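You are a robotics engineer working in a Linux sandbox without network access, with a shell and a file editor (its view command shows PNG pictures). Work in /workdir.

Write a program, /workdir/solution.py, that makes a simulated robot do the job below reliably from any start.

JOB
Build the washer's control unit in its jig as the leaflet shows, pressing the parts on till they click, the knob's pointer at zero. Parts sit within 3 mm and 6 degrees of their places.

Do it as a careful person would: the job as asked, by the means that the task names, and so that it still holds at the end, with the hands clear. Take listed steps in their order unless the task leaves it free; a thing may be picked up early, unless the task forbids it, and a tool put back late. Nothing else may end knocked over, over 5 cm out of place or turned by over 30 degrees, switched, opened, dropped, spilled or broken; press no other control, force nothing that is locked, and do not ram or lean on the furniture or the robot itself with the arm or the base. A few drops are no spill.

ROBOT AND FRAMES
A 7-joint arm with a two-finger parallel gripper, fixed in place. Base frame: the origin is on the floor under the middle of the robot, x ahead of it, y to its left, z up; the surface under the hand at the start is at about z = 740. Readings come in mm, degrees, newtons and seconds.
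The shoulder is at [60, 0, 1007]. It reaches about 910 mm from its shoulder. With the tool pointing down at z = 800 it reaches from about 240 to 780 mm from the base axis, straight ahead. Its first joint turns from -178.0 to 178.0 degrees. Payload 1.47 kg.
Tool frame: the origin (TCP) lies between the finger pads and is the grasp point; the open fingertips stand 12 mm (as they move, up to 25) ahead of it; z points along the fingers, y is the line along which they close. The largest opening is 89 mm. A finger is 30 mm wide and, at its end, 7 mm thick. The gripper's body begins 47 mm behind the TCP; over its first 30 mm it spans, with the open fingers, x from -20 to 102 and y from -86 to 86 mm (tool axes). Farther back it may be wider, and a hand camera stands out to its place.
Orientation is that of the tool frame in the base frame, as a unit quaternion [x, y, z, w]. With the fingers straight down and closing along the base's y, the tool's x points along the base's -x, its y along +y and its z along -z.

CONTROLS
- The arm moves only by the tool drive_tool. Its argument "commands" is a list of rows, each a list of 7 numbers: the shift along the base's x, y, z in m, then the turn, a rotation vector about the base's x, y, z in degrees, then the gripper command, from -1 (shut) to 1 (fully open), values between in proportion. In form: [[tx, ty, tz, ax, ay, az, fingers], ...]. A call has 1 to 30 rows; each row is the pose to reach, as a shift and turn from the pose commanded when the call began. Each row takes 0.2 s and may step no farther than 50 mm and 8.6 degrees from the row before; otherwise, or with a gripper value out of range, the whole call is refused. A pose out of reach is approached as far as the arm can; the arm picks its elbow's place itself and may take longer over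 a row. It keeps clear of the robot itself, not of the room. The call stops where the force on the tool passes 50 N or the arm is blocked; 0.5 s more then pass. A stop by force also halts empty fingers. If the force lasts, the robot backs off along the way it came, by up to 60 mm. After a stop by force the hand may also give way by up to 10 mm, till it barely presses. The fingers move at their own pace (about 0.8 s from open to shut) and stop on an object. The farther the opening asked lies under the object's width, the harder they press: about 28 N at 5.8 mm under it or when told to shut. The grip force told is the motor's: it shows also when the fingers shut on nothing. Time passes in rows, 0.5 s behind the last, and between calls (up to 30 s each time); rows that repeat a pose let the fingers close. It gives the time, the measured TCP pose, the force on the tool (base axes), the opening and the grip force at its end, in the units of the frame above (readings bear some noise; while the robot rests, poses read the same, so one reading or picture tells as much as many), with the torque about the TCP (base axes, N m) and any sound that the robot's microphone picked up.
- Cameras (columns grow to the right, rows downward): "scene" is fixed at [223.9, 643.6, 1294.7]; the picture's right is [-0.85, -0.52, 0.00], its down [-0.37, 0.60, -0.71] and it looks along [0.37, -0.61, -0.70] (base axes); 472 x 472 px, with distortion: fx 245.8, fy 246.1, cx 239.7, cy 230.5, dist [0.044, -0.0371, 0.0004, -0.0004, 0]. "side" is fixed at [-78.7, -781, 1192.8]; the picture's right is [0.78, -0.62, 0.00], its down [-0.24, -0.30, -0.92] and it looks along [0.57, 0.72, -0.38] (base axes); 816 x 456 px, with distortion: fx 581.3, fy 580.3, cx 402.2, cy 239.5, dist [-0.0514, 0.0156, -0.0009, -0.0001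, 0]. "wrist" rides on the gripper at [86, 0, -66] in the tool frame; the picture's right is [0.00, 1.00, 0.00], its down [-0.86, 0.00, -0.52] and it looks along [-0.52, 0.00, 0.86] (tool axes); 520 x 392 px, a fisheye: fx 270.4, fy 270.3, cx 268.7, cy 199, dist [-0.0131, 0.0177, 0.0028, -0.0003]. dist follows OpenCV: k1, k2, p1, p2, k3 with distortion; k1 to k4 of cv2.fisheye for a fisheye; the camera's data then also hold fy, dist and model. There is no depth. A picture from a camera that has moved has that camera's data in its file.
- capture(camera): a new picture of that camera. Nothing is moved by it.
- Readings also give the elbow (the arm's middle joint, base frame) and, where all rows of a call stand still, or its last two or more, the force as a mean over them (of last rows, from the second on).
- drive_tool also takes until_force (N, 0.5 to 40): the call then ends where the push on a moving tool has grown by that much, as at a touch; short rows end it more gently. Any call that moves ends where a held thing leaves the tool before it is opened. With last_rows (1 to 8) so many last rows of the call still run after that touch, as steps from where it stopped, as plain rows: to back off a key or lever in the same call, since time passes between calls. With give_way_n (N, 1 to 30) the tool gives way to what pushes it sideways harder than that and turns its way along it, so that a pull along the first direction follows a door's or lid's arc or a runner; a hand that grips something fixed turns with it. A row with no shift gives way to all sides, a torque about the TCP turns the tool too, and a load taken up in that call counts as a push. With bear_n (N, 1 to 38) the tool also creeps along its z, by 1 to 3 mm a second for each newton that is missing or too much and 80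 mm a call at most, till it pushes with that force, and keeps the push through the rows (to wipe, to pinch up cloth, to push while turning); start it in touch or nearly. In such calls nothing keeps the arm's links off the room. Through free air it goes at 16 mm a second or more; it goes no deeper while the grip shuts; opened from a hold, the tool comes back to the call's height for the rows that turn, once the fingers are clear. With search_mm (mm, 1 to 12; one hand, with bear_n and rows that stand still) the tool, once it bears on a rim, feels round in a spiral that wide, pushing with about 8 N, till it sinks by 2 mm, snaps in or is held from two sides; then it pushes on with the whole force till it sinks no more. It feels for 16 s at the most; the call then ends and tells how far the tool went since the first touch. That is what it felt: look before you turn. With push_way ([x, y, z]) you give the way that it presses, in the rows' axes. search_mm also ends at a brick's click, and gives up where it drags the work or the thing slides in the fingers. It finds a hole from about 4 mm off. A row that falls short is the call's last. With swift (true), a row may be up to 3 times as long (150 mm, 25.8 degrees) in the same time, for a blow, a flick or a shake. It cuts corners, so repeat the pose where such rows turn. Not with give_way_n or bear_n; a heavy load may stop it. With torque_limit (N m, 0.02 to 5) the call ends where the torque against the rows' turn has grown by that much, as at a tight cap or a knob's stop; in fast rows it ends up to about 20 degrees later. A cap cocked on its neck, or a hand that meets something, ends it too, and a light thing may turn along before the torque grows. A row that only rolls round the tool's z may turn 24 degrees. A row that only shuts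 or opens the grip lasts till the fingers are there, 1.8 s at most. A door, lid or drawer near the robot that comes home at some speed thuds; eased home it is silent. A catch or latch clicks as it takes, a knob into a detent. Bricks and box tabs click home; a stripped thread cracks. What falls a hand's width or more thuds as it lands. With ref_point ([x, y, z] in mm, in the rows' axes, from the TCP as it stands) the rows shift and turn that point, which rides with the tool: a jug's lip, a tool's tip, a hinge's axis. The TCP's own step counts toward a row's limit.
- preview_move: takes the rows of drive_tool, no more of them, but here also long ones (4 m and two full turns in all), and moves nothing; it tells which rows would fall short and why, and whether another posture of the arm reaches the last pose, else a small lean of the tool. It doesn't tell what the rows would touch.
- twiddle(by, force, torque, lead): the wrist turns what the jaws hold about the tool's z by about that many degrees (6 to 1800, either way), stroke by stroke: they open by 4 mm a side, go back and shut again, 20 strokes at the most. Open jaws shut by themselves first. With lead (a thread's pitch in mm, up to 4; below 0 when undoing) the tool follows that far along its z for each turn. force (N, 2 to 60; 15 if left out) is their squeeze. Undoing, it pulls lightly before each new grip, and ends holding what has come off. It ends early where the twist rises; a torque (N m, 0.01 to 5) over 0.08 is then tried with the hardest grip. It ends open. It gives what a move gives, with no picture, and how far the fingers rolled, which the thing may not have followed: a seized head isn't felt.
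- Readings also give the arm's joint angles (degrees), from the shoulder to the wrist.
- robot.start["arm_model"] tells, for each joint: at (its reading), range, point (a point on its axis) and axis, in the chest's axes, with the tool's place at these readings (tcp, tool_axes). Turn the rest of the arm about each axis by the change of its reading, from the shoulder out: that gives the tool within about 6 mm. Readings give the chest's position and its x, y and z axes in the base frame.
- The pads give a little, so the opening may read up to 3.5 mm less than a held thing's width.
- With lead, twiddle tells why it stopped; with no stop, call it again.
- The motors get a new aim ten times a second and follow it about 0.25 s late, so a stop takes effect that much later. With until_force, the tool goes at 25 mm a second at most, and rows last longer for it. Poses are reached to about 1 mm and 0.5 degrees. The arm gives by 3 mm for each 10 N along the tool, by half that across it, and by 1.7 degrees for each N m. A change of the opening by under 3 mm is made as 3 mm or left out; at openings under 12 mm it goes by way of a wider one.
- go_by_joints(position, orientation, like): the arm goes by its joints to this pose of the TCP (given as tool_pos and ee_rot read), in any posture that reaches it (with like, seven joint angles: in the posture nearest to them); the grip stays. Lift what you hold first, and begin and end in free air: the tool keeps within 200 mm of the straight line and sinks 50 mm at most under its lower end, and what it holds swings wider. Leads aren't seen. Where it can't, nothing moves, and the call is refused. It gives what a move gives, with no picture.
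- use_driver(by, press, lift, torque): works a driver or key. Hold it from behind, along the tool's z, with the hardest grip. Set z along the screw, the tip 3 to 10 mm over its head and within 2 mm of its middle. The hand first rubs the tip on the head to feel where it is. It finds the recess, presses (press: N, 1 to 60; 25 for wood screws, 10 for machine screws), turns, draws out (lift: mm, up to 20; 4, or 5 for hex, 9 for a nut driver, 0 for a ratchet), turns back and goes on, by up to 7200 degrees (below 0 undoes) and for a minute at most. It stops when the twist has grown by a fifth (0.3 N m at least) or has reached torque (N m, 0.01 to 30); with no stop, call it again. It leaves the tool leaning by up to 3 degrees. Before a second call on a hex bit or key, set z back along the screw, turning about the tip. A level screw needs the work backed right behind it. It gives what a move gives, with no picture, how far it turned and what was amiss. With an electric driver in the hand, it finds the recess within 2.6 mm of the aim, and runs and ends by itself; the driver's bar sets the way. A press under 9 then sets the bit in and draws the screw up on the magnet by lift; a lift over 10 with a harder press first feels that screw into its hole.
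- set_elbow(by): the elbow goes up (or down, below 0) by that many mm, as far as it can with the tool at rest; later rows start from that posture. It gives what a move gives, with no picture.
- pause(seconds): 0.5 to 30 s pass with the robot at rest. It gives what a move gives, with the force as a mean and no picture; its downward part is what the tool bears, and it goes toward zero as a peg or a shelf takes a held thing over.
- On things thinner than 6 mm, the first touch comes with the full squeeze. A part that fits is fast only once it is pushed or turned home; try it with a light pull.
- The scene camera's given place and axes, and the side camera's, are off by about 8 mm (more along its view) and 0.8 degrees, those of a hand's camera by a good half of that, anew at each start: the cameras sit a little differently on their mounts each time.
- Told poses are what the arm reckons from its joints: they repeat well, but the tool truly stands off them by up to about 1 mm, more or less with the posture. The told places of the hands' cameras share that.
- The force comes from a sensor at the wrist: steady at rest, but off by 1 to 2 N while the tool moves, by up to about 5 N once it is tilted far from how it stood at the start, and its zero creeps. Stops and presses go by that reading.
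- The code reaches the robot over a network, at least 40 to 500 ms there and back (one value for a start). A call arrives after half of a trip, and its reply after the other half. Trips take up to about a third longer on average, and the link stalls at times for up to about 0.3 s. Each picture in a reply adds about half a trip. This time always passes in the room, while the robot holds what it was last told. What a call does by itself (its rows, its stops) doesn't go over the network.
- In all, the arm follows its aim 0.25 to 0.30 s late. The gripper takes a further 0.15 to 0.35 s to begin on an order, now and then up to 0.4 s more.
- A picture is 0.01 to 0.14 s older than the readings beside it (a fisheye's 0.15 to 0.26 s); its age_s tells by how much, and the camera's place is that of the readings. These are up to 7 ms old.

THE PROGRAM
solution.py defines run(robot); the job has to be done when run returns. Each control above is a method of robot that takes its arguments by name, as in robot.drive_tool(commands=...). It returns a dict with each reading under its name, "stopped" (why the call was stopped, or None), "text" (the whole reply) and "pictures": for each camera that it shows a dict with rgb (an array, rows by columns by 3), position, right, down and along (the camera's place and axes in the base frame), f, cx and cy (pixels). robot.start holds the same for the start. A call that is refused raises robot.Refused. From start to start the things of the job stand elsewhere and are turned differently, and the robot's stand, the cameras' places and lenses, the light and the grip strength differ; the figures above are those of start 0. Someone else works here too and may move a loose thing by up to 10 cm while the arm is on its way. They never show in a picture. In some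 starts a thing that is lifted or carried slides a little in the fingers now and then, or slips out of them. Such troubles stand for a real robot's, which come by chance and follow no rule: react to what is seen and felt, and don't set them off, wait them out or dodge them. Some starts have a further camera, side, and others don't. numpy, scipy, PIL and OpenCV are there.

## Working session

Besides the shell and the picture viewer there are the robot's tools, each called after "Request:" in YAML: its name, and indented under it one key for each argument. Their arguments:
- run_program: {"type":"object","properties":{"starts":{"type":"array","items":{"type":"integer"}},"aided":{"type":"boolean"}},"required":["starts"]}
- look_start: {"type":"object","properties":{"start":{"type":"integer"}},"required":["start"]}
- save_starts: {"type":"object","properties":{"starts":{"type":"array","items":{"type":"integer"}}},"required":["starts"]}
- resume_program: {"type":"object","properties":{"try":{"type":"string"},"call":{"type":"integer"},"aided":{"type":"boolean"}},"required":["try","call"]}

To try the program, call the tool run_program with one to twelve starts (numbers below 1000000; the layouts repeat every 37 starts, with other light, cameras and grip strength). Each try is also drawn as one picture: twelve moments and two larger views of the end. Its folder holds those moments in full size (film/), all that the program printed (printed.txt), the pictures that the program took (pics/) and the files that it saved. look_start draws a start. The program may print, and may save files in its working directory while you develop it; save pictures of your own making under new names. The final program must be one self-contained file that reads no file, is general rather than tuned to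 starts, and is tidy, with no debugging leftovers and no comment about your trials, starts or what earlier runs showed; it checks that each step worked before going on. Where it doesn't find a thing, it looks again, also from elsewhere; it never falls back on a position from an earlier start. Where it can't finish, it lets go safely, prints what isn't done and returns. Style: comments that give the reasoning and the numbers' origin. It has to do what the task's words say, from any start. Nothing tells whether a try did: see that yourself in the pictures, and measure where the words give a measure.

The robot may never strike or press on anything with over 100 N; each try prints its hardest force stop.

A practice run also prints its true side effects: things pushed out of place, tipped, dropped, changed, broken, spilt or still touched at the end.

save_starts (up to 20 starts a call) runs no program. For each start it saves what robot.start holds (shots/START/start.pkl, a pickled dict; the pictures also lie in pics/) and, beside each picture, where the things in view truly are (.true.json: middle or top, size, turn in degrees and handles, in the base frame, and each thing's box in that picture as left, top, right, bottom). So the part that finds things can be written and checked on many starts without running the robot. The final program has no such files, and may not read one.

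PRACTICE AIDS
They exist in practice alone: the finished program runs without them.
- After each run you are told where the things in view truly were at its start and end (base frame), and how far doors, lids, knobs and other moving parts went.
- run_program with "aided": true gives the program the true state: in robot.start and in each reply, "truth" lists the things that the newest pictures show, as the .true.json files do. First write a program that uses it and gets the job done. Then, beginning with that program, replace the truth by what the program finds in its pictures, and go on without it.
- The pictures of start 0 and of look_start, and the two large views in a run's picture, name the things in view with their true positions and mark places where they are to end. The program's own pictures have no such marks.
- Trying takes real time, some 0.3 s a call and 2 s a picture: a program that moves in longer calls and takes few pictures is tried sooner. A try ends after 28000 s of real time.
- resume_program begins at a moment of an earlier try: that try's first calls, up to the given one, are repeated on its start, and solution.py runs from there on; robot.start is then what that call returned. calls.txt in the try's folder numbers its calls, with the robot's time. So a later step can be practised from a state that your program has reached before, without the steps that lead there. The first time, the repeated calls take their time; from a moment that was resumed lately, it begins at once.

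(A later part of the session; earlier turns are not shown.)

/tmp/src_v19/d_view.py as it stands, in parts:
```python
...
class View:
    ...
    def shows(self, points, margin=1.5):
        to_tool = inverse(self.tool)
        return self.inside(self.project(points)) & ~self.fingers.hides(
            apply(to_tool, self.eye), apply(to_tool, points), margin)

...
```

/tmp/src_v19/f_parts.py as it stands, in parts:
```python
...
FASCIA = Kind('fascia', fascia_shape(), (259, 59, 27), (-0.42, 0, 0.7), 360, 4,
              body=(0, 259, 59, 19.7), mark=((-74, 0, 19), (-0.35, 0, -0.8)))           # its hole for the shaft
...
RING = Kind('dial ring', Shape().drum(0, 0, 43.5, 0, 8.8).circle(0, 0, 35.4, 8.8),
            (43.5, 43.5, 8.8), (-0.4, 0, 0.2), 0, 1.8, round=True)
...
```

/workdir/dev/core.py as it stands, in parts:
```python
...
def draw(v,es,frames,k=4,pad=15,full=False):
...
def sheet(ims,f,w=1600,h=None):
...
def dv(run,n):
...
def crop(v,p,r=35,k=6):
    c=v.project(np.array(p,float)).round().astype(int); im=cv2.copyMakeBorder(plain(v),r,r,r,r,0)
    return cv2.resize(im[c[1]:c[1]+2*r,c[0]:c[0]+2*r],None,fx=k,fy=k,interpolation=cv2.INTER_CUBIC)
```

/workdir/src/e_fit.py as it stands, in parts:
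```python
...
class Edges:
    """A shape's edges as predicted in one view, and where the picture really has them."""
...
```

Request:
run_program:
  starts: [14,16,20,22,23,24,25,26]
  aided: true

```text
start 14: the program ran to its end; ended at 1722 s after 984 calls; force stops 0; side effects: none; picture: runs/020_start14/film.png
truly, at the start (base frame, mm): unit housing middle [353.0, 431.0, 748.0], turned -90.0 degrees; circuit board middle [483.0, 407.0, 750.0], turned -85.0 degrees; purple capacitor middle [354.0, 247.0, 749.0], turned 76.0 degrees; selector switch middle [335.0, -11.0, 751.0], turned 168.0 degrees; display module middle [453.0, -259.0, 748.0], turned 177.0 degrees; buzzer middle [591.0, -14.0, 748.0], turned 114.0 degrees; relay middle [332.0, -183.0, 748.0], turned 86.0 degrees; relay middle [397.0, 181.0, 748.0], turned -90.0 degrees; relay middle [492.0, -368.0, 748.0], turned 21.0 degrees; fascia middle [615.0, 459.0, 753.0], turned 109.0 degrees; display bezel middle [427.0, -186.0, 744.0], turned 48.0 degrees; dial ring middle [688.0, -420.0, 744.0], turned 57.0 degrees; programme knob middle [665.0, -90.0, 752.0], turned -80.0 degrees; red button cap middle [657.0, 171.0, 746.0], turned -63.0 degrees; grey button cap middle [523.0, -273.0, 746.0], turned -2.0 degrees; grey button cap middle [347.0, -80.0, 746.0], turned -1.0 degrees
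truly, at the end (base frame, mm): unit housing middle [505.0, 99.0, 759.0], turned -90.0 degrees; circuit board middle [413.0, 31.0, 750.0], turned -88.0 degrees; purple capacitor middle [410.0, 140.0, 751.0], turned -56.0 degrees; selector switch middle [411.0, 105.0, 760.0], turned -178.0 degrees; display module middle [413.0, 31.0, 751.0], turned 92.0 degrees; buzzer middle [414.0, -7.0, 750.0], turned -140.0 degrees; relay middle [416.0, -55.0, 751.0], turned 92.0 degrees; relay middle [415.0, -31.0, 751.0], turned 92.0 degrees; relay middle [555.0, -123.0, 748.0], turned -164.0 degrees; fascia middle [615.0, 459.0, 753.0], turned 109.0 degrees; display bezel middle [444.0, -207.0, 744.0], turned 77.0 degrees; dial ring middle [688.0, -420.0, 744.0], turned 57.0 degrees; programme knob middle [665.0, -90.0, 752.0], turned -80.0 degrees; red button cap middle [657.0, 171.0, 746.0], turned -63.0 degrees; grey button cap middle [523.0, -273.0, 746.0], turned -2.0 degrees; grey button cap middle [347.0, -80.0, 746.0], turned -1.0 degrees
Stopped: the relay did not go home. Not fitted: relay, fascia, dial ring, display bezel, programme knob, red cap, grey cap, grey cap, grey cap, green cap

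start 16: the program ran to its end; ended at 1563 s after 974 calls; force stops 0; side effects: none; picture: runs/020_start16/film.png
truly, at the start (base frame, mm): unit housing middle [319.0, 379.0, 748.0], turned -90.0 degrees; circuit board middle [531.0, 378.0, 750.0], turned -164.0 degrees; purple capacitor middle [296.0, 12.0, 749.0], turned 150.0 degrees; selector switch middle [337.0, 97.0, 751.0], turned 72.0 degrees; display module middle [577.0, -74.0, 748.0], turned 167.0 degrees; buzzer middle [338.0, -154.0, 748.0], turned -37.0 degrees; relay middle [341.0, -314.0, 748.0], turned 164.0 degrees; relay middle [350.0, -108.0, 748.0], turned 22.0 degrees; relay middle [409.0, -123.0, 748.0], turned -167.0 degrees; fascia middle [573.0, 137.0, 753.0], turned -95.0 degrees; display bezel middle [453.0, -387.0, 744.0], turned -139.0 degrees; dial ring middle [671.0, -211.0, 744.0], turned -82.0 degrees; programme knob middle [492.0, -136.0, 752.0], turned 3.0 degrees; red button cap middle [643.0, 126.0, 746.0], turned 116.0 degrees; grey button cap middle [637.0, -139.0, 746.0], turned -47.0 degrees; grey button cap middle [363.0, 15.0, 746.0], turned -122.0 degrees
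truly, at the end (base frame, mm): unit housing middle [456.0, 101.0, 759.0], turned -90.0 degrees; circuit board middle [455.0, 91.0, 767.0], turned -90.0 degrees; purple capacitor middle [455.0, 200.0, 768.0], turned 45.0 degrees; selector switch middle [455.0, 165.0, 777.0], turned -3.0 degrees; display module middle [455.0, 91.0, 768.0], turned -90.0 degrees; buzzer middle [455.0, 53.0, 767.0], turned 98.0 degrees; relay middle [455.0, -19.0, 768.0], turned -90.0 degrees; relay middle [455.0, 5.0, 768.0], turned -91.0 degrees; relay middle [455.0, 29.0, 768.0], turned -90.0 degrees; fascia middle [456.0, 91.0, 776.0], turned -90.0 degrees; display bezel middle [456.0, 91.0, 787.0], turned -90.0 degrees; dial ring middle [456.0, 165.0, 787.0], turned -46.0 degrees; programme knob middle [455.0, 165.0, 795.0], turned -90.0 degrees; red button cap middle [456.0, 205.0, 788.0], turned -109.0 degrees; grey button cap middle [455.0, 23.0, 788.0], turned 148.0 degrees; grey button cap middle [455.0, 45.0, 788.0], turned 162.0 degrees

start 20: the program ran to its end; ended at 1825 s after 1159 calls; force stops 0; side effects: wj knob on the floor; picture: runs/020_start20/film.png
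truly, at the start (base frame, mm): unit housing middle [6.0, 529.0, 748.0], turned 139.0 degrees; circuit board middle [21.0, 711.0, 750.0], turned -57.0 degrees; purple capacitor middle [378.0, 63.0, 749.0], turned -18.0 degrees; selector switch middle [218.0, 288.0, 751.0], turned 68.0 degrees; display module middle [536.0, 113.0, 748.0], turned 65.0 degrees; buzzer middle [511.0, 46.0, 748.0], turned 1.0 degrees; relay middle [430.0, 90.0, 748.0], turned -171.0 degrees; relay middle [619.0, 226.0, 748.0], turned -176.0 degrees; relay middle [488.0, 345.0, 748.0], turned 100.0 degrees; fascia middle [214.0, 780.0, 753.0], turned -64.0 degrees; display bezel middle [686.0, 246.0, 744.0], turned -105.0 degrees; dial ring middle [189.0, 346.0, 744.0], turned -152.0 degrees; programme knob middle [279.0, 179.0, 752.0], turned 19.0 degrees; red button cap middle [570.0, 404.0, 746.0], turned -99.0 degrees; grey button cap middle [486.0, 420.0, 746.0], turned 138.0 degrees; grey button cap middle [346.0, 469.0, 746.0], turned -148.0 degrees
truly, at the end (base frame, mm): unit housing middle [287.0, 428.0, 759.0], turned -45.0 degrees; circuit board middle [294.0, 421.0, 767.0], turned -45.0 degrees; purple capacitor middle [217.0, 498.0, 768.0], turned -78.0 degrees; selector switch middle [242.0, 473.0, 777.0], turned 135.0 degrees; display module middle [294.0, 421.0, 768.0], turned 135.0 degrees; buzzer middle [321.0, 394.0, 767.0], turned 137.0 degrees; relay middle [372.0, 343.0, 768.0], turned 134.0 degrees; relay middle [355.0, 360.0, 768.0], turned 135.0 degrees; relay middle [338.0, 377.0, 768.0], turned -45.0 degrees; fascia middle [294.0, 421.0, 776.0], turned -45.0 degrees; display bezel middle [294.0, 421.0, 787.0], turned -45.0 degrees; dial ring middle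 [242.0, 473.0, 787.0], turned 136.0 degrees; programme knob middle [229.0, 394.0, 13.0], turned 53.0 degrees; red button cap middle [570.0, 404.0, 746.0], turned -99.0 degrees; grey button cap middle [486.0, 420.0, 746.0], turned 138.0 degrees; grey button cap middle [346.0, 469.0, 746.0], turned -148.0 degrees
Stopped: no programme knob was found. Not fitted: programme knob, red cap, grey cap, grey cap, grey cap, green cap

start 22: the program ran to its end; ended at 543 s after 269 calls; force stops 0; side effects: none; picture: runs/020_start22/film.png
truly, at the start (base frame, mm): unit housing middle [341.0, 495.0, 748.0], turned 87.0 degrees; circuit board middle [441.0, 480.0, 750.0], turned -94.0 degrees; purple capacitor middle [364.0, -202.0, 749.0], turned -47.0 degrees; selector switch middle [452.0, -141.0, 751.0], turned 176.0 degrees; display module middle [358.0, -17.0, 748.0], turned 120.0 degrees; buzzer middle [421.0, -223.0, 748.0], turned 119.0 degrees; relay middle [489.0, -384.0, 748.0], turned -81.0 degrees; relay middle [450.0, -266.0, 748.0], turned 159.0 degrees; relay middle [644.0, 110.0, 748.0], turned 163.0 degrees; fascia middle [648.0, 511.0, 753.0], turned -108.0 degrees; display bezel middle [357.0, -135.0, 744.0], turned -19.0 degrees; dial ring middle [821.0, -178.0, 744.0], turned -145.0 degrees; programme knob middle [375.0, 40.0, 752.0], turned -71.0 degrees; red button cap middle [345.0, 87.0, 746.0], turned 80.0 degrees; grey button cap middle [711.0, 65.0, 746.0], turned 1.0 degrees; grey button cap middle [528.0, -70.0, 746.0], turned -136.0 degrees
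truly, at the end (base frame, mm): unit housing middle [505.0, 150.0, 759.0], turned -90.0 degrees; circuit board middle [504.0, 140.0, 767.0], turned -90.0 degrees; purple capacitor middle [504.0, 249.0, 768.0], turned -2.0 degrees; selector switch middle [452.0, -141.0, 751.0], turned 176.0 degrees; display module middle [358.0, -17.0, 748.0], turned 120.0 degrees; buzzer middle [421.0, -223.0, 748.0], turned 119.0 degrees; relay middle [489.0, -384.0, 748.0], turned -81.0 degrees; relay middle [450.0, -266.0, 748.0], turned 159.0 degrees; relay middle [644.0, 110.0, 748.0], turned 163.0 degrees; fascia middle [648.0, 511.0, 753.0], turned -108.0 degrees; display bezel middle [357.0, -135.0, 744.0], turned -19.0 degrees; dial ring middle [821.0, -178.0, 744.0], turned -145.0 degrees; programme knob middle [375.0, 40.0, 752.0], turned -71.0 degrees; red button cap middle [345.0, 87.0, 746.0], turned 80.0 degrees; grey button cap middle [711.0, 65.0, 746.0], turned 1.0 degrees; grey button cap middle [528.0, -70.0, 746.0], turned -136.0 degrees
Stopped: the selector switch could not be picked up. Not fitted: selector switch, display module, buzzer, relay, relay, relay, fascia, dial ring, display bezel, programme knob, red cap, grey cap, grey cap, grey cap, green cap

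start 23: the program ran to its end; ended at 1201 s after 738 calls; force stops 0; side effects: wj relay2 is still touched; picture: runs/020_start23/film.png
truly, at the start (base frame, mm): unit housing middle [355.0, 272.0, 748.0], turned -91.0 degrees; circuit board middle [439.0, 347.0, 750.0], turned -88.0 degrees; purple capacitor middle [359.0, 12.0, 749.0], turned -70.0 degrees; selector switch middle [443.0, -241.0, 751.0], turned 22.0 degrees; display module middle [643.0, -449.0, 748.0], turned -75.0 degrees; buzzer middle [459.0, -504.0, 748.0], turned 21.0 degrees; relay middle [585.0, -95.0, 748.0], turned -117.0 degrees; relay middle [360.0, -35.0, 748.0], turned 86.0 degrees; relay middle [606.0, -153.0, 748.0], turned -95.0 degrees; fascia middle [595.0, 404.0, 753.0], turned -117.0 degrees; display bezel middle [391.0, -351.0, 744.0], turned 107.0 degrees; dial ring middle [286.0, -106.0, 744.0], turned -101.0 degrees; programme knob middle [500.0, -289.0, 752.0], turned 126.0 degrees; red button cap middle [598.0, -6.0, 746.0], turned 39.0 degrees; grey button cap middle [574.0, 33.0, 746.0], turned -16.0 degrees; grey button cap middle [316.0, -328.0, 746.0], turned 117.0 degrees
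truly, at the end (base frame, mm): unit housing middle [456.0, 0.0, 759.0], turned -90.0 degrees; circuit board middle [446.0, -29.0, 777.0], turned -63.0 degrees; purple capacitor middle [397.0, 68.0, 778.0], turned -132.0 degrees; selector switch middle [413.0, 37.0, 787.0], turned 27.0 degrees; display module middle [446.0, -29.0, 778.0], turned 117.0 degrees; buzzer middle [463.0, -63.0, 777.0], turned 12.0 degrees; relay middle [485.0, -106.0, 778.0], turned 117.0 degrees; relay middle [474.0, -84.0, 778.0], turned -63.0 degrees; relay middle [143.0, 32.0, 749.0], turned 86.0 degrees; fascia middle [595.0, 404.0, 753.0], turned -117.0 degrees; display bezel middle [391.0, -351.0, 744.0], turned 107.0 degrees; dial ring middle [286.0, -106.0, 744.0], turned -101.0 degrees; programme knob middle [500.0, -289.0, 752.0], turned 126.0 degrees; red button cap middle [598.0, -6.0, 746.0], turned 39.0 degrees; grey button cap middle [574.0, 33.0, 746.0], turned -16.0 degrees; grey button cap middle [316.0, -328.0, 746.0], turned 117.0 degrees
Stopped: no relay was found. Not fitted: relay, fascia, dial ring, display bezel, programme knob, red cap, grey cap, grey cap, grey cap, green cap

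start 24: the program ran to its end; ended at 1079 s after 616 calls; force stops 0; side effects: none; picture: runs/020_start24/film.png
truly, at the start (base frame, mm): unit housing middle [45.0, 476.0, 748.0], turned 148.0 degrees; circuit board middle [65.0, 648.0, 750.0], turned 134.0 degrees; purple capacitor middle [439.0, 409.0, 749.0], turned 82.0 degrees; selector switch middle [712.0, 167.0, 751.0], turned -104.0 degrees; display module middle [486.0, 150.0, 748.0], turned -97.0 degrees; buzzer middle [544.0, 162.0, 748.0], turned 120.0 degrees; relay middle [630.0, -114.0, 748.0], turned 50.0 degrees; relay middle [231.0, 300.0, 748.0], turned 26.0 degrees; relay middle [453.0, 498.0, 748.0], turned -115.0 degrees; fascia middle [272.0, 685.0, 753.0], turned 160.0 degrees; display bezel middle [556.0, 51.0, 744.0], turned -61.0 degrees; dial ring middle [523.0, 411.0, 744.0], turned -65.0 degrees; programme knob middle [827.0, 133.0, 752.0], turned -35.0 degrees; red button cap middle [437.0, 16.0, 746.0], turned -127.0 degrees; grey button cap middle [311.0, 247.0, 746.0], turned -122.0 degrees; grey button cap middle [639.0, 156.0, 746.0], turned -175.0 degrees
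truly, at the end (base frame, mm): unit housing middle [357.0, 357.0, 759.0], turned -45.0 degrees; circuit board middle [321.0, 250.0, 754.0], turned -57.0 degrees; purple capacitor middle [262.0, 341.0, 756.0], turned -44.0 degrees; selector switch middle [280.0, 311.0, 765.0], turned -147.0 degrees; display module middle [321.0, 250.0, 755.0], turned -57.0 degrees; buzzer middle [341.0, 218.0, 754.0], turned -135.0 degrees; relay middle [404.0, 202.0, 747.0], turned -125.0 degrees; relay middle [354.0, 197.0, 754.0], turned 123.0 degrees; relay middle [367.0, 177.0, 754.0], turned 123.0 degrees; fascia middle [272.0, 685.0, 753.0], turned 160.0 degrees; display bezel middle [556.0, 51.0, 744.0], turned -61.0 degrees; dial ring middle [523.0, 411.0, 744.0], turned -65.0 degrees; programme knob middle [827.0, 133.0, 752.0], turned -35.0 degrees; red button cap middle [437.0, 16.0, 746.0], turned -127.0 degrees; grey button cap middle [295.0, 234.0, 746.0], turned -113.0 degrees; grey button cap middle [639.0, 156.0, 746.0], turned -175.0 degrees
Stopped: no relay was found. Not fitted: relay, fascia, dial ring, display bezel, programme knob, red cap, grey cap, grey cap, grey cap, green cap

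start 25: the program ran to its end; ended at 1708 s after 1061 calls; force stops 0; side effects: none; picture: runs/020_start25/film.png
truly, at the start (base frame, mm): unit housing middle [66.0, 511.0, 748.0], turned -63.0 degrees; circuit board middle [110.0, 637.0, 750.0], turned -49.0 degrees; purple capacitor middle [541.0, 268.0, 749.0], turned -41.0 degrees; selector switch middle [606.0, 377.0, 751.0], turned 63.0 degrees; display module middle [252.0, 369.0, 748.0], turned -47.0 degrees; buzzer middle [543.0, 198.0, 748.0], turned 129.0 degrees; relay middle [211.0, 320.0, 748.0], turned -175.0 degrees; relay middle [778.0, 148.0, 748.0], turned -28.0 degrees; relay middle [649.0, 308.0, 748.0], turned 90.0 degrees; fascia middle [245.0, 712.0, 753.0], turned 114.0 degrees; display bezel middle [340.0, 269.0, 744.0], turned -32.0 degrees; dial ring middle [562.0, 19.0, 744.0], turned -112.0 degrees; programme knob middle [534.0, 465.0, 752.0], turned -26.0 degrees; red button cap middle [455.0, 195.0, 746.0], turned 65.0 degrees; grey button cap middle [447.0, 239.0, 746.0], turned 109.0 degrees; grey button cap middle [581.0, 85.0, 746.0], turned -129.0 degrees
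truly, at the end (base frame, mm): 
Stopped: the dial ring did not go home. Not fitted: dial ring, display bezel, programme knob, red cap, grey cap, grey cap, grey cap, green cap

start 26: the program ran to its end; ended at 1940 s after 1027 calls; force stops 0; side effects: none; picture: runs/020_start26/film.png
truly, at the start (base frame, mm): unit housing middle [-14.0, 626.0, 748.0], turned -35.0 degrees; circuit board middle [84.0, 716.0, 750.0], turned 132.0 degrees; purple capacitor middle [149.0, 436.0, 749.0], turned 178.0 degrees; selector switch middle [754.0, 147.0, 751.0], turned -120.0 degrees; display module middle [324.0, 262.0, 748.0], turned 27.0 degrees; buzzer middle [609.0, 78.0, 748.0], turned 5.0 degrees; relay middle [516.0, 235.0, 748.0], turned 127.0 degrees; relay middle [441.0, 287.0, 748.0], turned 27.0 degrees; relay middle [260.0, 310.0, 748.0], turned 63.0 degrees; fascia middle [299.0, 679.0, 753.0], turned -28.0 degrees; display bezel middle [492.0, 119.0, 744.0], turned -88.0 degrees; dial ring middle [510.0, 553.0, 744.0], turned 35.0 degrees; programme knob middle [564.0, 476.0, 752.0], turned 71.0 degrees; red button cap middle [602.0, 221.0, 746.0], turned -94.0 degrees; grey button cap middle [467.0, 476.0, 746.0], turned -35.0 degrees; grey button cap middle [318.0, 194.0, 746.0], turned -67.0 degrees
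truly, at the end (base frame, mm): unit housing middle [322.0, 464.0, 759.0], turned -45.0 degrees; circuit board middle [329.0, 457.0, 767.0], turned -45.0 degrees; purple capacitor middle [252.0, 534.0, 768.0], turned -99.0 degrees; selector switch middle [276.0, 509.0, 777.0], turned 135.0 degrees; display module middle [329.0, 457.0, 768.0], turned 135.0 degrees; buzzer middle [355.0, 430.0, 767.0], turned 140.0 degrees; relay middle [406.0, 379.0, 768.0], turned -45.0 degrees; relay middle [389.0, 396.0, 768.0], turned 135.0 degrees; relay middle [372.0, 413.0, 768.0], turned 135.0 degrees; fascia middle [329.0, 457.0, 776.0], turned -45.0 degrees; display bezel middle [329.0, 457.0, 787.0], turned -45.0 degrees; dial ring middle [276.0, 509.0, 787.0], turned 150.0 degrees; programme knob middle [276.0, 509.0, 795.0], turned -44.0 degrees; red button cap middle [248.0, 537.0, 788.0], turned -169.0 degrees; grey button cap middle [377.0, 409.0, 788.0], turned 10.0 degrees; grey button cap middle [392.0, 393.0, 788.0], turned 23.0 degrees
```

```bash
cd /workdir && cat > dev/story.sh <<'E'
#!/bin/bash
# usage: story.sh RUN [from-pattern] : the drop story of a run
grep -E "=====|LET FALL|TRUTH|footprint|stray|NOTE|!!|descent|DROPPED|pointer|touched|search|SLID" /workdir/runs/$1/log.txt | awk '/=====/{h=$0; next} {if(h){print h; h=""} print}' | sed -E 's/ +/ /g; s/^ ?[0-9.]+ c[0-9]+ //' | cut -c1-${2:-130}
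E
chmod +x dev/story.sh; dev/story.sh 020_start14 | tail -42; echo; grep -A14 "===== selector" runs/020_start22/log.txt | cut -c1-170
```

```text
v51 LET FALL 1
v51 TRUTH selector switch [-71.88 -0.89 37.8 ] yaw -87.87 tilt 0
v51 DROPPED [505.2 160.71 852. ] [-69.59 0.31 111.8 ]
v55 footprint ([-72.02 3.61 29. ] 285)
v55 stray <selector switch [508.5 163.1] 0 b=1.00> (<fish yaw -90 lean 0/0>) [ 0. 0. 1. 757.2]
v63 ===== display module 0
v64 LET FALL 2
!! None ['heard: thud'] 88.7
v64 TRUTH display module [ 66.15 -11.59 29.8 ] yaw -1.87 tilt 17
v64 DROPPED [508.35 109.97 897.6 ] [-18.86 3.57 157.4 ]
v68 footprint ([69.67 -2.93 15. ] 710)
v68 stray <display module [501.7 21.5] 0 b=1.00> (<fish yaw -90 lean 0/0>) [ 0. 0. 1. 743.2]
v80 ===== relay 62
v81 LET FALL 2
!! None ['heard: thud'] 88.7
v81 TRUTH relay [ 274.5 -172.13 7.8 ] yaw 176.13 tilt 0
v81 TRUTH relay [ 34.4 -127.66 6.8 ] yaw 33.13 tilt 90
v81 TRUTH relay [459.15 -11.73 7.8 ] yaw 111.13 tilt 0
v81 DROPPED [483.16 60.55 895.2 ] [ 30.62 -21.51 155. ]
v85 footprint None
v85 stray None () None
v103 ===== relay 86
v108 LET FALL 2
!! None ['heard: thud'] 88.3
v108 TRUTH relay [141.3 -80.43 7.8 ] yaw -135.87 tilt 0
v108 TRUTH relay [62.12 1.4 27.8 ] yaw -179.87 tilt 0
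v108 TRUTH relay [459.15 -11.73 7.8 ] yaw 111.13 tilt 0
v108 DROPPED [498.62 -2. 895.3 ] [ 93.14 -5.91 155.1 ]
v112 footprint None
v112 stray None () None
v125 ===== relay 110
v130 LET FALL 0
v130 TRUTH relay [87.12 -0.55 27.8 ] yaw -179.87 tilt 0
v130 TRUTH relay [63.12 -0.6 27.8 ] yaw -179.87 tilt 0
v130 TRUTH relay [111.12 -0.49 28.8 ] yaw 179.13 tilt 0
v130 DROPPED [503.03 -19.59 823.5 ] [110.72 -1.46 83.3 ]
v134 footprint ([109.38 3.06 29. ] 213)
v134 stray <relay [507.6 -18.3] 0 b=1.00> (<fish yaw -105 lean 0/0>) [ 0. 0. 1. 757.2]
v134 DROPPED [ 554.95 -122.93 862.7 ] [213.94 50.68 122.5 ]
!! None ['heard: thud'] 88.7
v138 footprint None
v138 stray None () None

 376.1 c209 v44 ===== selector switch -74
 382.1 c212 v45 seen selector switch <selector switch [ 469.5 -141.3] 177 LYING b=0.60> (<flip yaw -3 lean -28/0> ([[ 545.2 -157.6  740.2]] [[ 545.2 -157.6  740.2]]))
 390.5 c215 v46 seen selector switch <selector switch [ 468.5 -141.7] 177 LYING b=0.53> (<flip yaw -183 lean 50/0> ([[ 542.3 -158.2  744.9]] [[ 545.2 -157.6  740.2]]))
 399.9 c218 v47 seen selector switch <selector switch [ 469.5 -141.6] 176 LYING b=0.61> (<flip yaw -4 lean -28/0> ([[ 545.2 -157.6  740.2]] [[ 545.2 -157.6  740.2]]))
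 408.2 c221 v48 seen selector switch <selector switch [ 468.5 -141.9] 177 LYING b=0.47> (<flip yaw -183 lean 50/0> ([[ 542.3 -158.2  744.9]] [[ 545.2 -157.6  740.2]]))
 416.6 c224 v49 seen selector switch <selector switch [ 469.6 -141.6] 177 LYING b=0.68> (<flip yaw -3 lean -28/0> ([[ 545.2 -157.6  740.2]] [[ 545.2 -157.6  740.2]]))
 425.0 c227 v50 seen selector switch <selector switch [ 468.3 -141.7] 177 LYING b=0.47> (<flip yaw -183 lean 50/0> ([[ 542.3 -158.2  744.9]] [[ 545.2 -157.6  740.2]]))
 433.3 c230 v51 seen selector switch <selector switch [ 469.3 -141.4] 177 LYING b=0.64> (<flip yaw -3 lean -28/0> ([[ 545.2 -157.6  740.2]] [[ 545.2 -157.6  740.2]]))
 441.7 c233 v52 seen selector switch <selector switch [ 468.8 -141.7] 176 LYING b=0.50> (<flip yaw -184 lean 50/0> ([[ 542.3 -158.2  744.9]] [[ 545.2 -157.6  740.2]]))
 450.1 c236 v53 seen selector switch <selector switch [ 469.6 -141.5] 176 LYING b=0.62> (<flip yaw -4 lean -28/0> ([[ 545.2 -157.6  740.2]] [[ 545.2 -157.6  740.2]]))
 458.6 c239 v54 seen selector switch <selector switch [ 468.7 -141.7] 177 LYING b=0.66> (<flip yaw -183 lean 50/0> ([[ 542.3 -158.2  744.9]] [[ 545.2 -157.6  740.2]]))
 466.9 c242 v55 seen selector switch <selector switch [ 469.5 -141.4] 177 LYING b=0.63> (<flip yaw -3 lean -28/0> ([[ 545.2 -157.6  740.2]] [[ 545.2 -157.6  740.2]]))
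 475.3 c245 v56 seen selector switch <selector switch [ 468.9 -142.1] 176 LYING b=0.58> (<flip yaw -184 lean 50/0> ([[ 542.3 -158.2  744.9]] [[ 545.2 -157.6  740.2]]))
 483.6 c248 v57 seen selector switch <selector switch [ 469.7 -141.4] 176 LYING b=0.77> (<flip yaw -4 lean -28/0> ([[ 545.2 -157.6  740.2]] [[ 545.2 -157.6  740.2]]))
 492.0 c251 v58 seen selector switch <selector switch [ 468.7 -141.4] 177 LYING b=0.56> (<flip yaw -183 lean 50/0> ([[ 542.3 -158.2  744.9]] [[ 545.2 -157.6  740.2]]))
```

```bash
cd /workdir && sed -n '/v134 footprint/,$p' runs/020_start14/log.txt | grep -vE " (base|held|truth|light|unloaded|looked) " | sed -E 's/ +/ /g' | cut -c1-140 | head -24; echo; dev/story.sh 020_start23 | tail -16;  echo; dev/story.sh 020_start24 | tail -12
```

```text
1145.1 c658 v134 footprint ([109.38 3.06 29. ] 213)
1145.1 c658 v134 stray <relay [507.6 -18.3] 0 b=1.00> (<fish yaw -105 lean 0/0>) [ 0. 0. 1. 757.2]
1156.3 c663 v134 gripped 21.70 31.43 27.40 [ 0.03 -0.34 0.17]
1165.6 c666 v134 DROPPED [ 554.95 -122.93 862.7 ] [213.94 50.68 122.5 ]
1173.2 c669 !! None ['heard: thud'] 88.7
1187.9 c679 v138 footprint None
1187.9 c679 v138 stray None () None
1204.0 c689 v142 examined 3 <relay [ 402.4 -212.7] 169 LYING b=0.83>
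1214.1 c692 v143 refitted <relay [ 403.1 -213.7] 168 LYING b=0.73> 0.73
1214.1 c692 v143 seen relay <relay [ 403.1 -213.7] 168 LYING b=0.73> (<flip yaw -12 lean -28/0> ([[ 461.9 -313.8 740.2]] [[ 461.9 -313.8 740
1220.8 c695 v143 gripped 14.90 15 27.80 [-0.3 -0.33 0.15]
1229.5 c699 v143 laid [ 0.38 0.12 -0.07] (0.40 0.80 1.40) 14.90
1247.8 c712 v147 examined 3 <relay [ 461.5 -313.2] 143 b=0.78>
1255.2 c715 v148 seen relay <relay [ 462.1 -313.3] -38 b=0.77> (<seat yaw -218 lean 0/0> None)
1262.0 c718 v148 gripped 18.90 19 27.70 [ 0.1 0.57 -0.73]
1272.3 c724 v149 touch [-0.54 -0.18 -1.1 ] [-0.16 -0.32 -0.28] (0.20 0.50 0.30) False 18.90
1276.0 c726 v149 press [ 0.16 0.61 -1.8 ] [-0.33 -2.11 0.04] (0.90 1.30 23.90) False 18.90
1277.8 c727 v149 press [ 0.36 0.81 -2.2 ] [-0.33 -2.75 0.04] (-1.20 1.90 35.90) False 18.90
1279.6 c728 v149 press [ 0.36 0.71 -2.1 ] [-0.49 -2.75 -0.12] (1.00 2.10 35.70) False 18.90
1291.0 c736 v150 touch [-0.42 0.32 -0.9 ] [ 0. 0.16 -0.12] (0.20 0.50 0.50) False 18.90
1294.7 c738 v150 press [ 0.38 1.01 -1.6 ] [-0.57 -2.03 0.2 ] (0.90 1.50 25.80) False 18.90
1296.5 c739 v150 press [ 0.78 1.11 -2.3 ] [-0.41 -2.84 0.28] (-0.80 1.90 36.20) False 18.90
1298.3 c740 v150 press [ 0.78 1.01 -2.3 ] [-0.49 -2.92 0.2 ] (0.60 2.40 37.10) False 18.90
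1312.9 c746 v150 laid [ 0.61 0.05 -0.2 ] (0.00 0.50 0.10) 18.90

v91 footprint None
v91 stray None () None
v96 !! REFUSED it found no way there; nothing moved [ 426.82 -300.23 890.2 ] [-40.31 5.22 0. 124.49 3.52 48.95 115.41] [ -59.7 41.
v117 ===== relay 110
v118 LET FALL 0
v118 TRUTH relay [86.4 0.6 27.8] yaw -179.29 tilt 0
v118 TRUTH relay [62.4 0.72 27.8 ] yaw 0.71 tilt 0
v118 TRUTH relay [110.4 0.48 28.8 ] yaw 179.71 tilt 0
v118 DROPPED [ 456.7 -119.29 823.9 ] [109.7 1.18 83.7 ]
v122 footprint ([108.58 5.25 30. ] 224)
v122 stray <relay [ 460.8 -118.2] 0 b=1.00> (<fish yaw -105 lean 0/0>) [ 0. 0. 1. 758.2]
v122 DROPPED [ 554.78 -123.29 864.04] [114.19 99.24 123.84]
!! None ['heard: thud'] 88.4
v126 footprint None
v126 stray None () None
v137 !! REFUSED it found no way there; nothing moved [ 189.94 -306.22 985.27] [-67.01 -39.73 0. 152.27 0. 53.46 -0.01] [-36.3 -8.4

v94 LET FALL 0
v94 TRUTH relay [110.2 -1.49 28.69] yaw 178.95 tilt 0
v94 TRUTH relay [62.12 -1.45 27.69] yaw 179.95 tilt 0
v94 TRUTH relay [86.16 -1.47 27.69] yaw 179.95 tilt 0
v94 DROPPED [442.68 270.87 823.51] [110.77 -1.11 83.2 ]
v98 footprint ([109.51 2.68 29. ] 214)
v98 stray <relay [444.5 274.4] 0 b=1.00> (<fish yaw -60 lean 0/0>) [ 0. 0. 1. 757.31]
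v98 DROPPED [518.5 223.58 862.32] [197.85 18.99 122. ]
!! None ['heard: thud'] 88.8
v102 footprint None
v102 stray None () None
v113 !! REFUSED it found no way there; nothing moved [ 189.94 -306.22 985.39] [-66.97 -39.76 0. 152.25 -0. 53.5 0.04] [-37.9 -8.5 
```

```bash
cd /workdir && dev/story.sh 020_start25 | sed -n '/dial ring/,$p' | head -30; grep -hE "pointer|skewed|turned" runs/020_start{16,26}/log.txt | cut -c1-200; dev/story.sh 020_start20 | sed -n '/programme/,$p' | head
```

```text
v133 ===== dial ring -74
v134 LET FALL 2
v134 TRUTH dial ring [ 32.29 -77.09 9.1 ] yaw 122.91 tilt 169
v134 DROPPED [306.5 484.38 898.1 ] [-86.3 4.33 158.2 ]
v138 footprint ([ 35.54 -74.48 6. ] 508)
v138 stray <dial ring [337.1 342.6] 0 b=1.00> (<fish yaw -135 lean 0/0>) [ 0. 0. 1. 733.9]
1178.4 c744 v146 NOTE skewed
1197.7 c757 v148 pointer 13.95 0.65
1208.8 c763 v148 NOTE turned [ 0.08 -0.08  7.51] (-0.08 0.06 0.03) stopped in row 3: the torque grew by the amount asked; the commanded pose is now the measured one
1221.0 c772 v150 pointer 6.82 0.63
1233.5 c778 v150 NOTE turned [-0.08  0.08  6.86] (-0.09 0.05 0.05) None
1245.7 c787 v152 pointer 0.83 0.61
1481.7 c768 v144 NOTE skewed
1506.0 c782 v146 pointer 7.95 0.74
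1519.0 c788 v146 NOTE turned [0.19 0.17 7.99] (-0.18 -0.28 0.04) None
1533.7 c797 v148 pointer 0.22 0.71
v199 ===== programme knob -74
v200 LET FALL 2
!! None ['heard: thud'] 88.8
v200 TRUTH programme knob [ -26.82 -65.07 -727. ] yaw 97.96 tilt 90
v200 DROPPED [243.16 467. 895.8 ] [-68.38 -3.41 155.8 ]
v204 footprint None
v204 stray None () None
v215 !! REFUSED it found no way there; nothing moved [ 190.04 -306.12 985.07] [-67.01 -39.74 0. 152.29 0.01 53.46 -0.01] [-37.8 -8
```

```bash
cd /workdir && for s in 14 16 20 22 23 24 25 26; do dev/story.sh 020_start$s 110 | awk '/=====/{f=($3=="housing"||$3=="circuit"||$3=="fascia")} f' | grep -vE "thud|DROPPED|LET FALL|REFUSED"; done
```

```text
v17 ===== housing 0
v19 TRUTH unit housing [-14.89 6.23 27.8 ] yaw 1.13 tilt 0
v25 stray <housing [510.7 97.1] -89 b=0.65> (<fish yaw -269 lean 0/0>) [ -0. 0. 1. 760.23]
v30 ===== circuit board 0
v32 TRUTH circuit board [-51.85 -12.85 36.8 ] yaw -11.87 tilt 0
v38 stray <circuit board [492. 144.1] -102 b=0.84> (<fish yaw 78 lean 0/0>) [ -0. 0. 1. 766.98]
v41 SLID 3.04 0.11
v22 ===== circuit board 0
v24 TRUTH circuit board [ 0.76 1.14 27.1 ] yaw -0.01 tilt 0
v30 stray <circuit board [455.5 90.3] -90 b=0.76> (<fish yaw -270 lean 0/0>) [ -0.01 0. 1. 756.83]
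v33 SLID 2.19 0.24
v95 ===== fascia 0
v97 TRUTH fascia [ 0.76 0.14 37.1 ] yaw -0.01 tilt 0
v103 stray <fascia [454.3 91. ] -90 b=0.77> (<fish yaw -270 lean 0/0>) [ -0. 0. 1. 763.8]
v106 SLID 1.67 0.28
v17 ===== housing 0
v19 TRUTH unit housing [-52.97 -53.03 16. ] yaw 39.96 tilt 0
v25 stray <housing [229. 420.] -5 b=0.61> (<fish yaw -185 lean 0/0>) [ -0. 0. 1. 747.8]
v30 ===== circuit board 0
v34 TRUTH circuit board [-1.31 18.35 37. ] yaw -1.04 tilt 0
v40 stray <circuit board [306.3 435.7] -46 b=0.81> (<fish yaw -226 lean 0/0>) [ -0. 0. 1. 766.39]
v43 SLID 2.66 0.46
v147 ===== fascia 0
v151 TRUTH fascia [19.89 -0.05 44. ] yaw -1.04 tilt 5
v157 stray <fascia [307.4 408.6] -46 b=0.71> (<fish yaw -226 lean 0/0>) [ -0.08 0. 1. 771.75]
!! stopped in row 4: the held thing left the tool; the commanded pose is now the measured one [] 27.9
v165 stray <fascia [495.5 254.7] -89 b=0.72> () [ 0. 0. 1. 740.]
v17 ===== housing 0
v19 TRUTH unit housing [ 8.5 35.74 16.8 ] yaw 24.97 tilt 4
v25 stray <housing [542.7 123.6] -65 b=0.71> (<fish yaw -245 lean 0/0>) [ -0.03 0. 1. 749.3 ]
v28 SLID? 5.23 0.37
v30 NOTE bad grip
v35 ===== circuit board 0
v38 SLID 1.65 0.18
v17 ===== housing 0
v19 TRUTH unit housing [-149. -78.21 12.8 ] yaw 5.71 tilt 7
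v25 stray <housing [377.2 129.7] -84 b=0.74> (<fish yaw -264 lean 0/0>) [ 0.01 0. 1. 745.8 ]
v25 NOTE bad grip
v31 stray <housing [352.8 127. ] -83 b=0.73> () [ 0. 0. 1. 740.2]
v36 SLID 2.41 1.65
v38 ===== circuit board 0
v40 TRUTH circuit board [-75.67 -12.58 36.8 ] yaw -11.29 tilt 0
v46 stray <circuit board [442.1 66.1] -101 b=0.87> (<fish yaw 79 lean 0/0>) [ -0. 0. 1. 767.18]
v49 SLID 4.30 0.87
v17 ===== housing 0
v19 TRUTH unit housing [-10.01 -1.38 27.69] yaw -4.05 tilt 0
v25 stray <housing [363.6 348.2] -49 b=0.62> (<fish yaw -229 lean 0/0>) [ 0. 0. 1. 760.44]
v30 ===== circuit board 0
v32 TRUTH circuit board [-142.23 3.69 33.69] yaw 21.95 tilt 12
v38 stray <circuit board [268.8 451.2] -23 b=0.80> (<fish yaw -203 lean 0/0>) [ 0.19 0. 0.98 764.15]
v41 SLID 1.80 0.83
v17 ===== housing 0
v19 TRUTH unit housing [-10.02 0.76 19.1 ] yaw -0.09 tilt 0
v25 stray <housing [365.2 420.4] -45 b=0.65> (<fish yaw -225 lean 0/0>) [ -0. 0. 1. 751.04]
v118 ===== fascia 0
v122 TRUTH fascia [-151.43 3.81 37.1 ] yaw 10.91 tilt 14
v128 stray <fascia [260.4 526.6] -34 b=0.71> (<fish yaw -214 lean 0/0>) [ 0.14 0. 0.99 764.64]
v22 ===== circuit board 0
v24 TRUTH circuit board [-1.38 8.12 36.99] yaw -1.97 tilt 0
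v30 stray <circuit board [334.3 462.9] -47 b=0.86> (<fish yaw -227 lean 0/0>) [ 0. 0. 1. 766.71]
v33 SLID 2.16 0.20
v92 ===== fascia 0
v97 SLID? 0.20 0.31
v99 NOTE bad grip
v101 NOTE bad grip
v103 NOTE bad grip
```

```bash
cd /workdir && sed -n '/===== dial ring/,$p' runs/020_start25/log.txt | sed -E 's/ +/ /g' | cut -c1-150 | sed -n 6,34p; echo; sed -n '/===== fascia/,/===== dial/p' runs/020_start26/log.txt | sed -E 's/ +/ /g' | cut -c1-170 | head -48
```

```text
1134.1 c703 v134 DROPPED [306.5 484.38 898.1 ] [-86.3 4.33 158.2 ]
1141.9 c710 v136 looked round ()
1151.4 c716 v138 footprint ([ 35.54 -74.48 6. ] 508)
1151.4 c716 v138 stray <dial ring [337.1 342.6] 0 b=1.00> (<fish yaw -135 lean 0/0>) [ 0. 0. 1. 733.9]
1161.9 c721 v138 gripped 44.00 49.50 27.60 [-0.07 0.18 -0.16]
1173.0 c726 v138 laid [-0.06 0.02 -4.2 ] (-0.40 0.10 -0.30) 44.00
1188.2 c739 v142 examined 3 <dial ring [254.9 373. ] 0 b=0.68>
1192.3 c742 v143 seen dial ring <dial ring [255.7 372.8] 0 b=0.70> (<seat yaw 15 lean 0/0> None)
1199.0 c745 v143 gripped 43.20 43.50 27.50 [ 0.19 -0.1 -0.46]
1207.3 c749 v143 truth in tool dial ring [-0.42 1.01 -0.1 ] 0.18 180
1207.3 c749 v144 base fascia ([0.63 0.07] 0.03 0.68)
1207.3 c749 v144 held [-0.21 0.7 0. ] [ 0. -0. 0.] 0.64
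1210.9 c751 v144 touch [ 0.2 0.09 -0.3 ] [-0.24 -0.27 -0.36] (-0.40 0.40 0.50) False 43.20
1212.5 c752 v144 light [-0.22 -1.33 -0.5 ] [ 0.19 -0.45 -0.46] (-0.10 1.10 10.80) False 43.20
1214.2 c753 v144 press [-0.36 -1.05 -2.7 ] [ 0.08 -0.41 -0.83] (-0.90 -1.90 26.50) False 43.20
1215.8 c754 v144 press [-0.36 -1.05 -2.8 ] [ 0.19 -0.45 -0.83] (-0.30 -0.10 35.20) False 43.20
1217.5 c755 v144 press [-0.36 -0.91 -2.8 ] [ 0.29 -0.49 -0.83] (-0.10 1.20 36.00) False 43.20
1218.5 c756 v144 unloaded [-0.01 -0.41 -2.5 ] [ 0.04 -0.51 -0.83] (-1.00 -1.30 2.40) False 43.20
1223.4 c761 v144 truth in tool dial ring [-0.02 -0.09 -2.4 ] 0.13 179
1223.4 c761 v145 base fascia ([0.84 0.51] 0.07 0.63)
1223.4 c761 v145 held [-1.31 -0.05 0. ] [ 0. -0. -0.] 0.62
1227.1 c763 v145 touch [-0.95 -0.07 -2.4 ] [ 0.15 0.06 -0.18] (-0.40 0.30 0.20) False 43.20
1228.7 c764 v145 light [-1.02 -0.43 -2.6 ] [ 0.11 -0.04 -0.28] (-0.50 1.10 10.80) False 43.20
1230.4 c765 v145 press [-1.02 -0.43 -2.7 ] [ 0.06 -0.15 -0.33] (-1.10 -0.30 25.40) False 43.20
1232.0 c766 v145 press [-1.02 -0.43 -2.8 ] [ 0.06 -0.15 -0.33] (-0.60 0.50 35.90) False 43.20
1233.6 c767 v145 press [-1.02 -0.43 -2.8 ] [ 0.06 -0.15 -0.33] (-0.70 0.20 36.30) False 43.20
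1234.6 c768 v145 unloaded [-1.16 -0.15 -2.5 ] [-0.04 -0.11 -0.33] (-1.50 -0.90 1.30) False 43.20
1246.6 c773 v145 laid [ 0.36 0.14 -2.5 ] (-0.60 0.30 0.60) 43.20
1265.5 c786 v149 examined 3 <dial ring [165.1 498.3] 0 b=0.69>

 924.1 c478 v92 ===== fascia 0
 930.6 c481 v93 refitted <fascia [299.7 679.1] -28 b=0.60> 0.60
 930.6 c481 v93 seen fascia <fascia [299.7 679.1] -28 b=0.60> (<shift yaw -208 lean 0/-8> ([[197.2 645.6 740. ]] [[197.2 645.6 740. ]]))
 937.8 c484 v93 gripped 59.90 59 27.70 [-0.59 -0.27 -0.55]
 937.8 c485 v93 truth in tool fascia [-0.55 0.61 -0.54] 0.21 0
 937.8 c485 v94 held [-1.29 -0. 1.09] [ 0. -0.31 0. ] 0.38
 940.3 c486 v94 !! REFUSED it found no way there; nothing moved [195.75 647.69 890.01] [ 80.51 48.23 0. 58.25 -6.89 77.92 -145.79] [70.7 50. 0.5 57.8 -1.8 64.3 99.8]
 967.6 c492 v94 laid [0.24 0.11 0.14] (0.20 0.40 1.70) 59.90
 975.8 c498 v95 refitted <fascia [197.6 646.3] -132 b=0.75> 0.75
 975.8 c498 v95 seen fascia <fascia [197.6 646.3] -132 b=0.75> (<seat yaw 48 lean 0/0> None)
 983.0 c501 v95 gripped 58.90 59 27.60 [ 0.26 -0.1 -0.23]
 983.0 c502 v95 truth in tool fascia [ 0.59 0.39 -0.49] 0.20 0
 983.0 c502 v96 held [-0.31 0. -0.36] [-0. 0.22 -0. ] 0.65
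 993.1 c506 v96 truth in tool fascia [0.31 0.25 3.11] 0.03 0
 993.1 c506 v97 held [0.69 0. 1.52] [0. 0.6 0. ] 0.27
 993.1 c506 v97 held [-1.02 0. 3.42] [-0. -0.3 0. ] 0.32
 993.1 c506 v97 held [ 0.2 -1.01 0. ] [-0. 0. -0.37] 0.31
 993.1 c506 v97 SLID? 0.20 0.31
1002.9 c510 v97 laid [0.15 0.31 3.4 ] (-0.30 1.30 -1.90) 58.90
1010.4 c516 v98 refitted <fascia [154.3 440.9] -42 b=0.60> 0.60
1010.4 c516 v98 seen fascia <fascia [154.3 440.9] -42 b=0.60> (<seat yaw -222 lean 0/0> None)
1017.7 c519 v98 gripped 58.90 59 28.00 [-0.32 0.14 -0.23]
1017.7 c520 v98 truth in tool fascia [-0.31 0.02 -0.49] -0.16 0
1017.7 c520 v99 held [-1.38 -0. 1.24] [-0. -0.54 -0. ] 0.22
1017.7 c520 v99 NOTE bad grip
1025.9 c526 v100 refitted <fascia [154.7 441.5] -42 b=0.60> 0.60
1025.9 c526 v100 seen fascia <fascia [154.7 441.5] -42 b=0.60> (<seat yaw -222 lean 0/0> None)
1033.2 c529 v100 gripped 58.90 59 28.00 [-0.3 0.19 -0.43]
1033.2 c530 v100 truth in tool fascia [-0.11 -0.68 -0.49] -0.16 0
1033.2 c530 v101 held [ 1.47 -0. -1.64] [ 0. 0.62 -0. ] 0.14
1033.2 c530 v101 NOTE bad grip
1041.7 c536 v102 refitted <fascia [155.2 442.1] -42 b=0.61> 0.61
1041.7 c536 v102 seen fascia <fascia [155.2 442.1] -42 b=0.61> (<seat yaw -222 lean 0/0> None)
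1048.7 c539 v102 gripped 59.20 59 27.40 [ 0.12 -0.53 -0.63]
1048.7 c540 v102 truth in tool fascia [ 0.02 -0.69 -0.49] -0.16 0
1048.7 c540 v103 held [-1.67 -0. 0.83] [-0. -0.35 -0. ] 0.26
1048.7 c540 v103 NOTE bad grip
1057.0 c546 v104 refitted <fascia [155.4 443.1] -42 b=0.63> 0.63
1057.0 c546 v104 seen fascia <fascia [155.4 443.1] -42 b=0.63> (<seat yaw -222 lean 0/0> None)
1064.1 c549 v104 gripped 58.90 59 27.50 [-0.4 -0.07 -0.43]
1064.1 c550 v104 truth in tool fascia [ 0.46 -0.18 -0.49] -0.16 0
1064.1 c550 v105 held [ 0.06 0. -1.01] [ 0. 0.43 -0. ] 0.45
1071.2 c554 v105 truth in tool fascia [-0.63 -0.02 0.01] -0.08 0
1071.2 c554 v106 held [ 0.03 0. -0.83] [ 0. 0.47 -0. ] 0.54
1071.2 c554 v106 held [ 0.05 0. -0.84] [ 0. 0.47 -0. ] 0.53
1071.2 c554 v106 held [-0.46 -0.49 0. ] [-0. -0. 0.03] 0.74
1075.9 c556 v106 touch [-0.11 -0.69 1. ] [0.15 0.06 0.29] (-1.50 1.40 -0.10) False 58.90
1077.9 c557 v106 light [-0.19 -1.04 0.7 ] [ 0.26 0.02 -0.07] (-0.60 2.70 9.90) False 58.90
```

```bash
cd /workdir && cat > /tmp/show.py <<'E'
exec(open('/workdir/dev/core.py').read())
ims=[]
for n in (97,99,105):
    v=dv('020_start26',n); e=Edges(v,FASCIA.shape,v.held.frame,2); ims.append(draw(v,[e],[v.held.frame],k=1,full=True))
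for run,n,p in (('020_start25',139,(255,373)),('020_start25',140,(255,373)),('020_start25',143,(255,373))):
    ims.append(crop(dv(run,n),(*p,744),40,3))
for n in range(95,140):
    v=dv('020_start16',n); r=[t for t in v.things if t.kind is RING]
    if r and v.shows(r[0].points).all() and np.linalg.norm(v.eye-r[0].middle)<260: ims.append(crop(v,r[0].middle,40,3))
for n in range(120,135):
    v=dv('020_start25',n); r=[t for t in v.things if t.kind is RING]
    if r and v.shows(r[0].points).all() and np.linalg.norm(v.eye-r[0].middle)<260: ims.append(crop(v,r[0].middle,40,3))
v=dv('020_start25',144); ims.append(crop(v,v.held.middle,70,2))
sheet(ims,'/tmp/a.png',w=1600)
E
timeout 100 python3 /tmp/show.py
```

```text
(no output)
```

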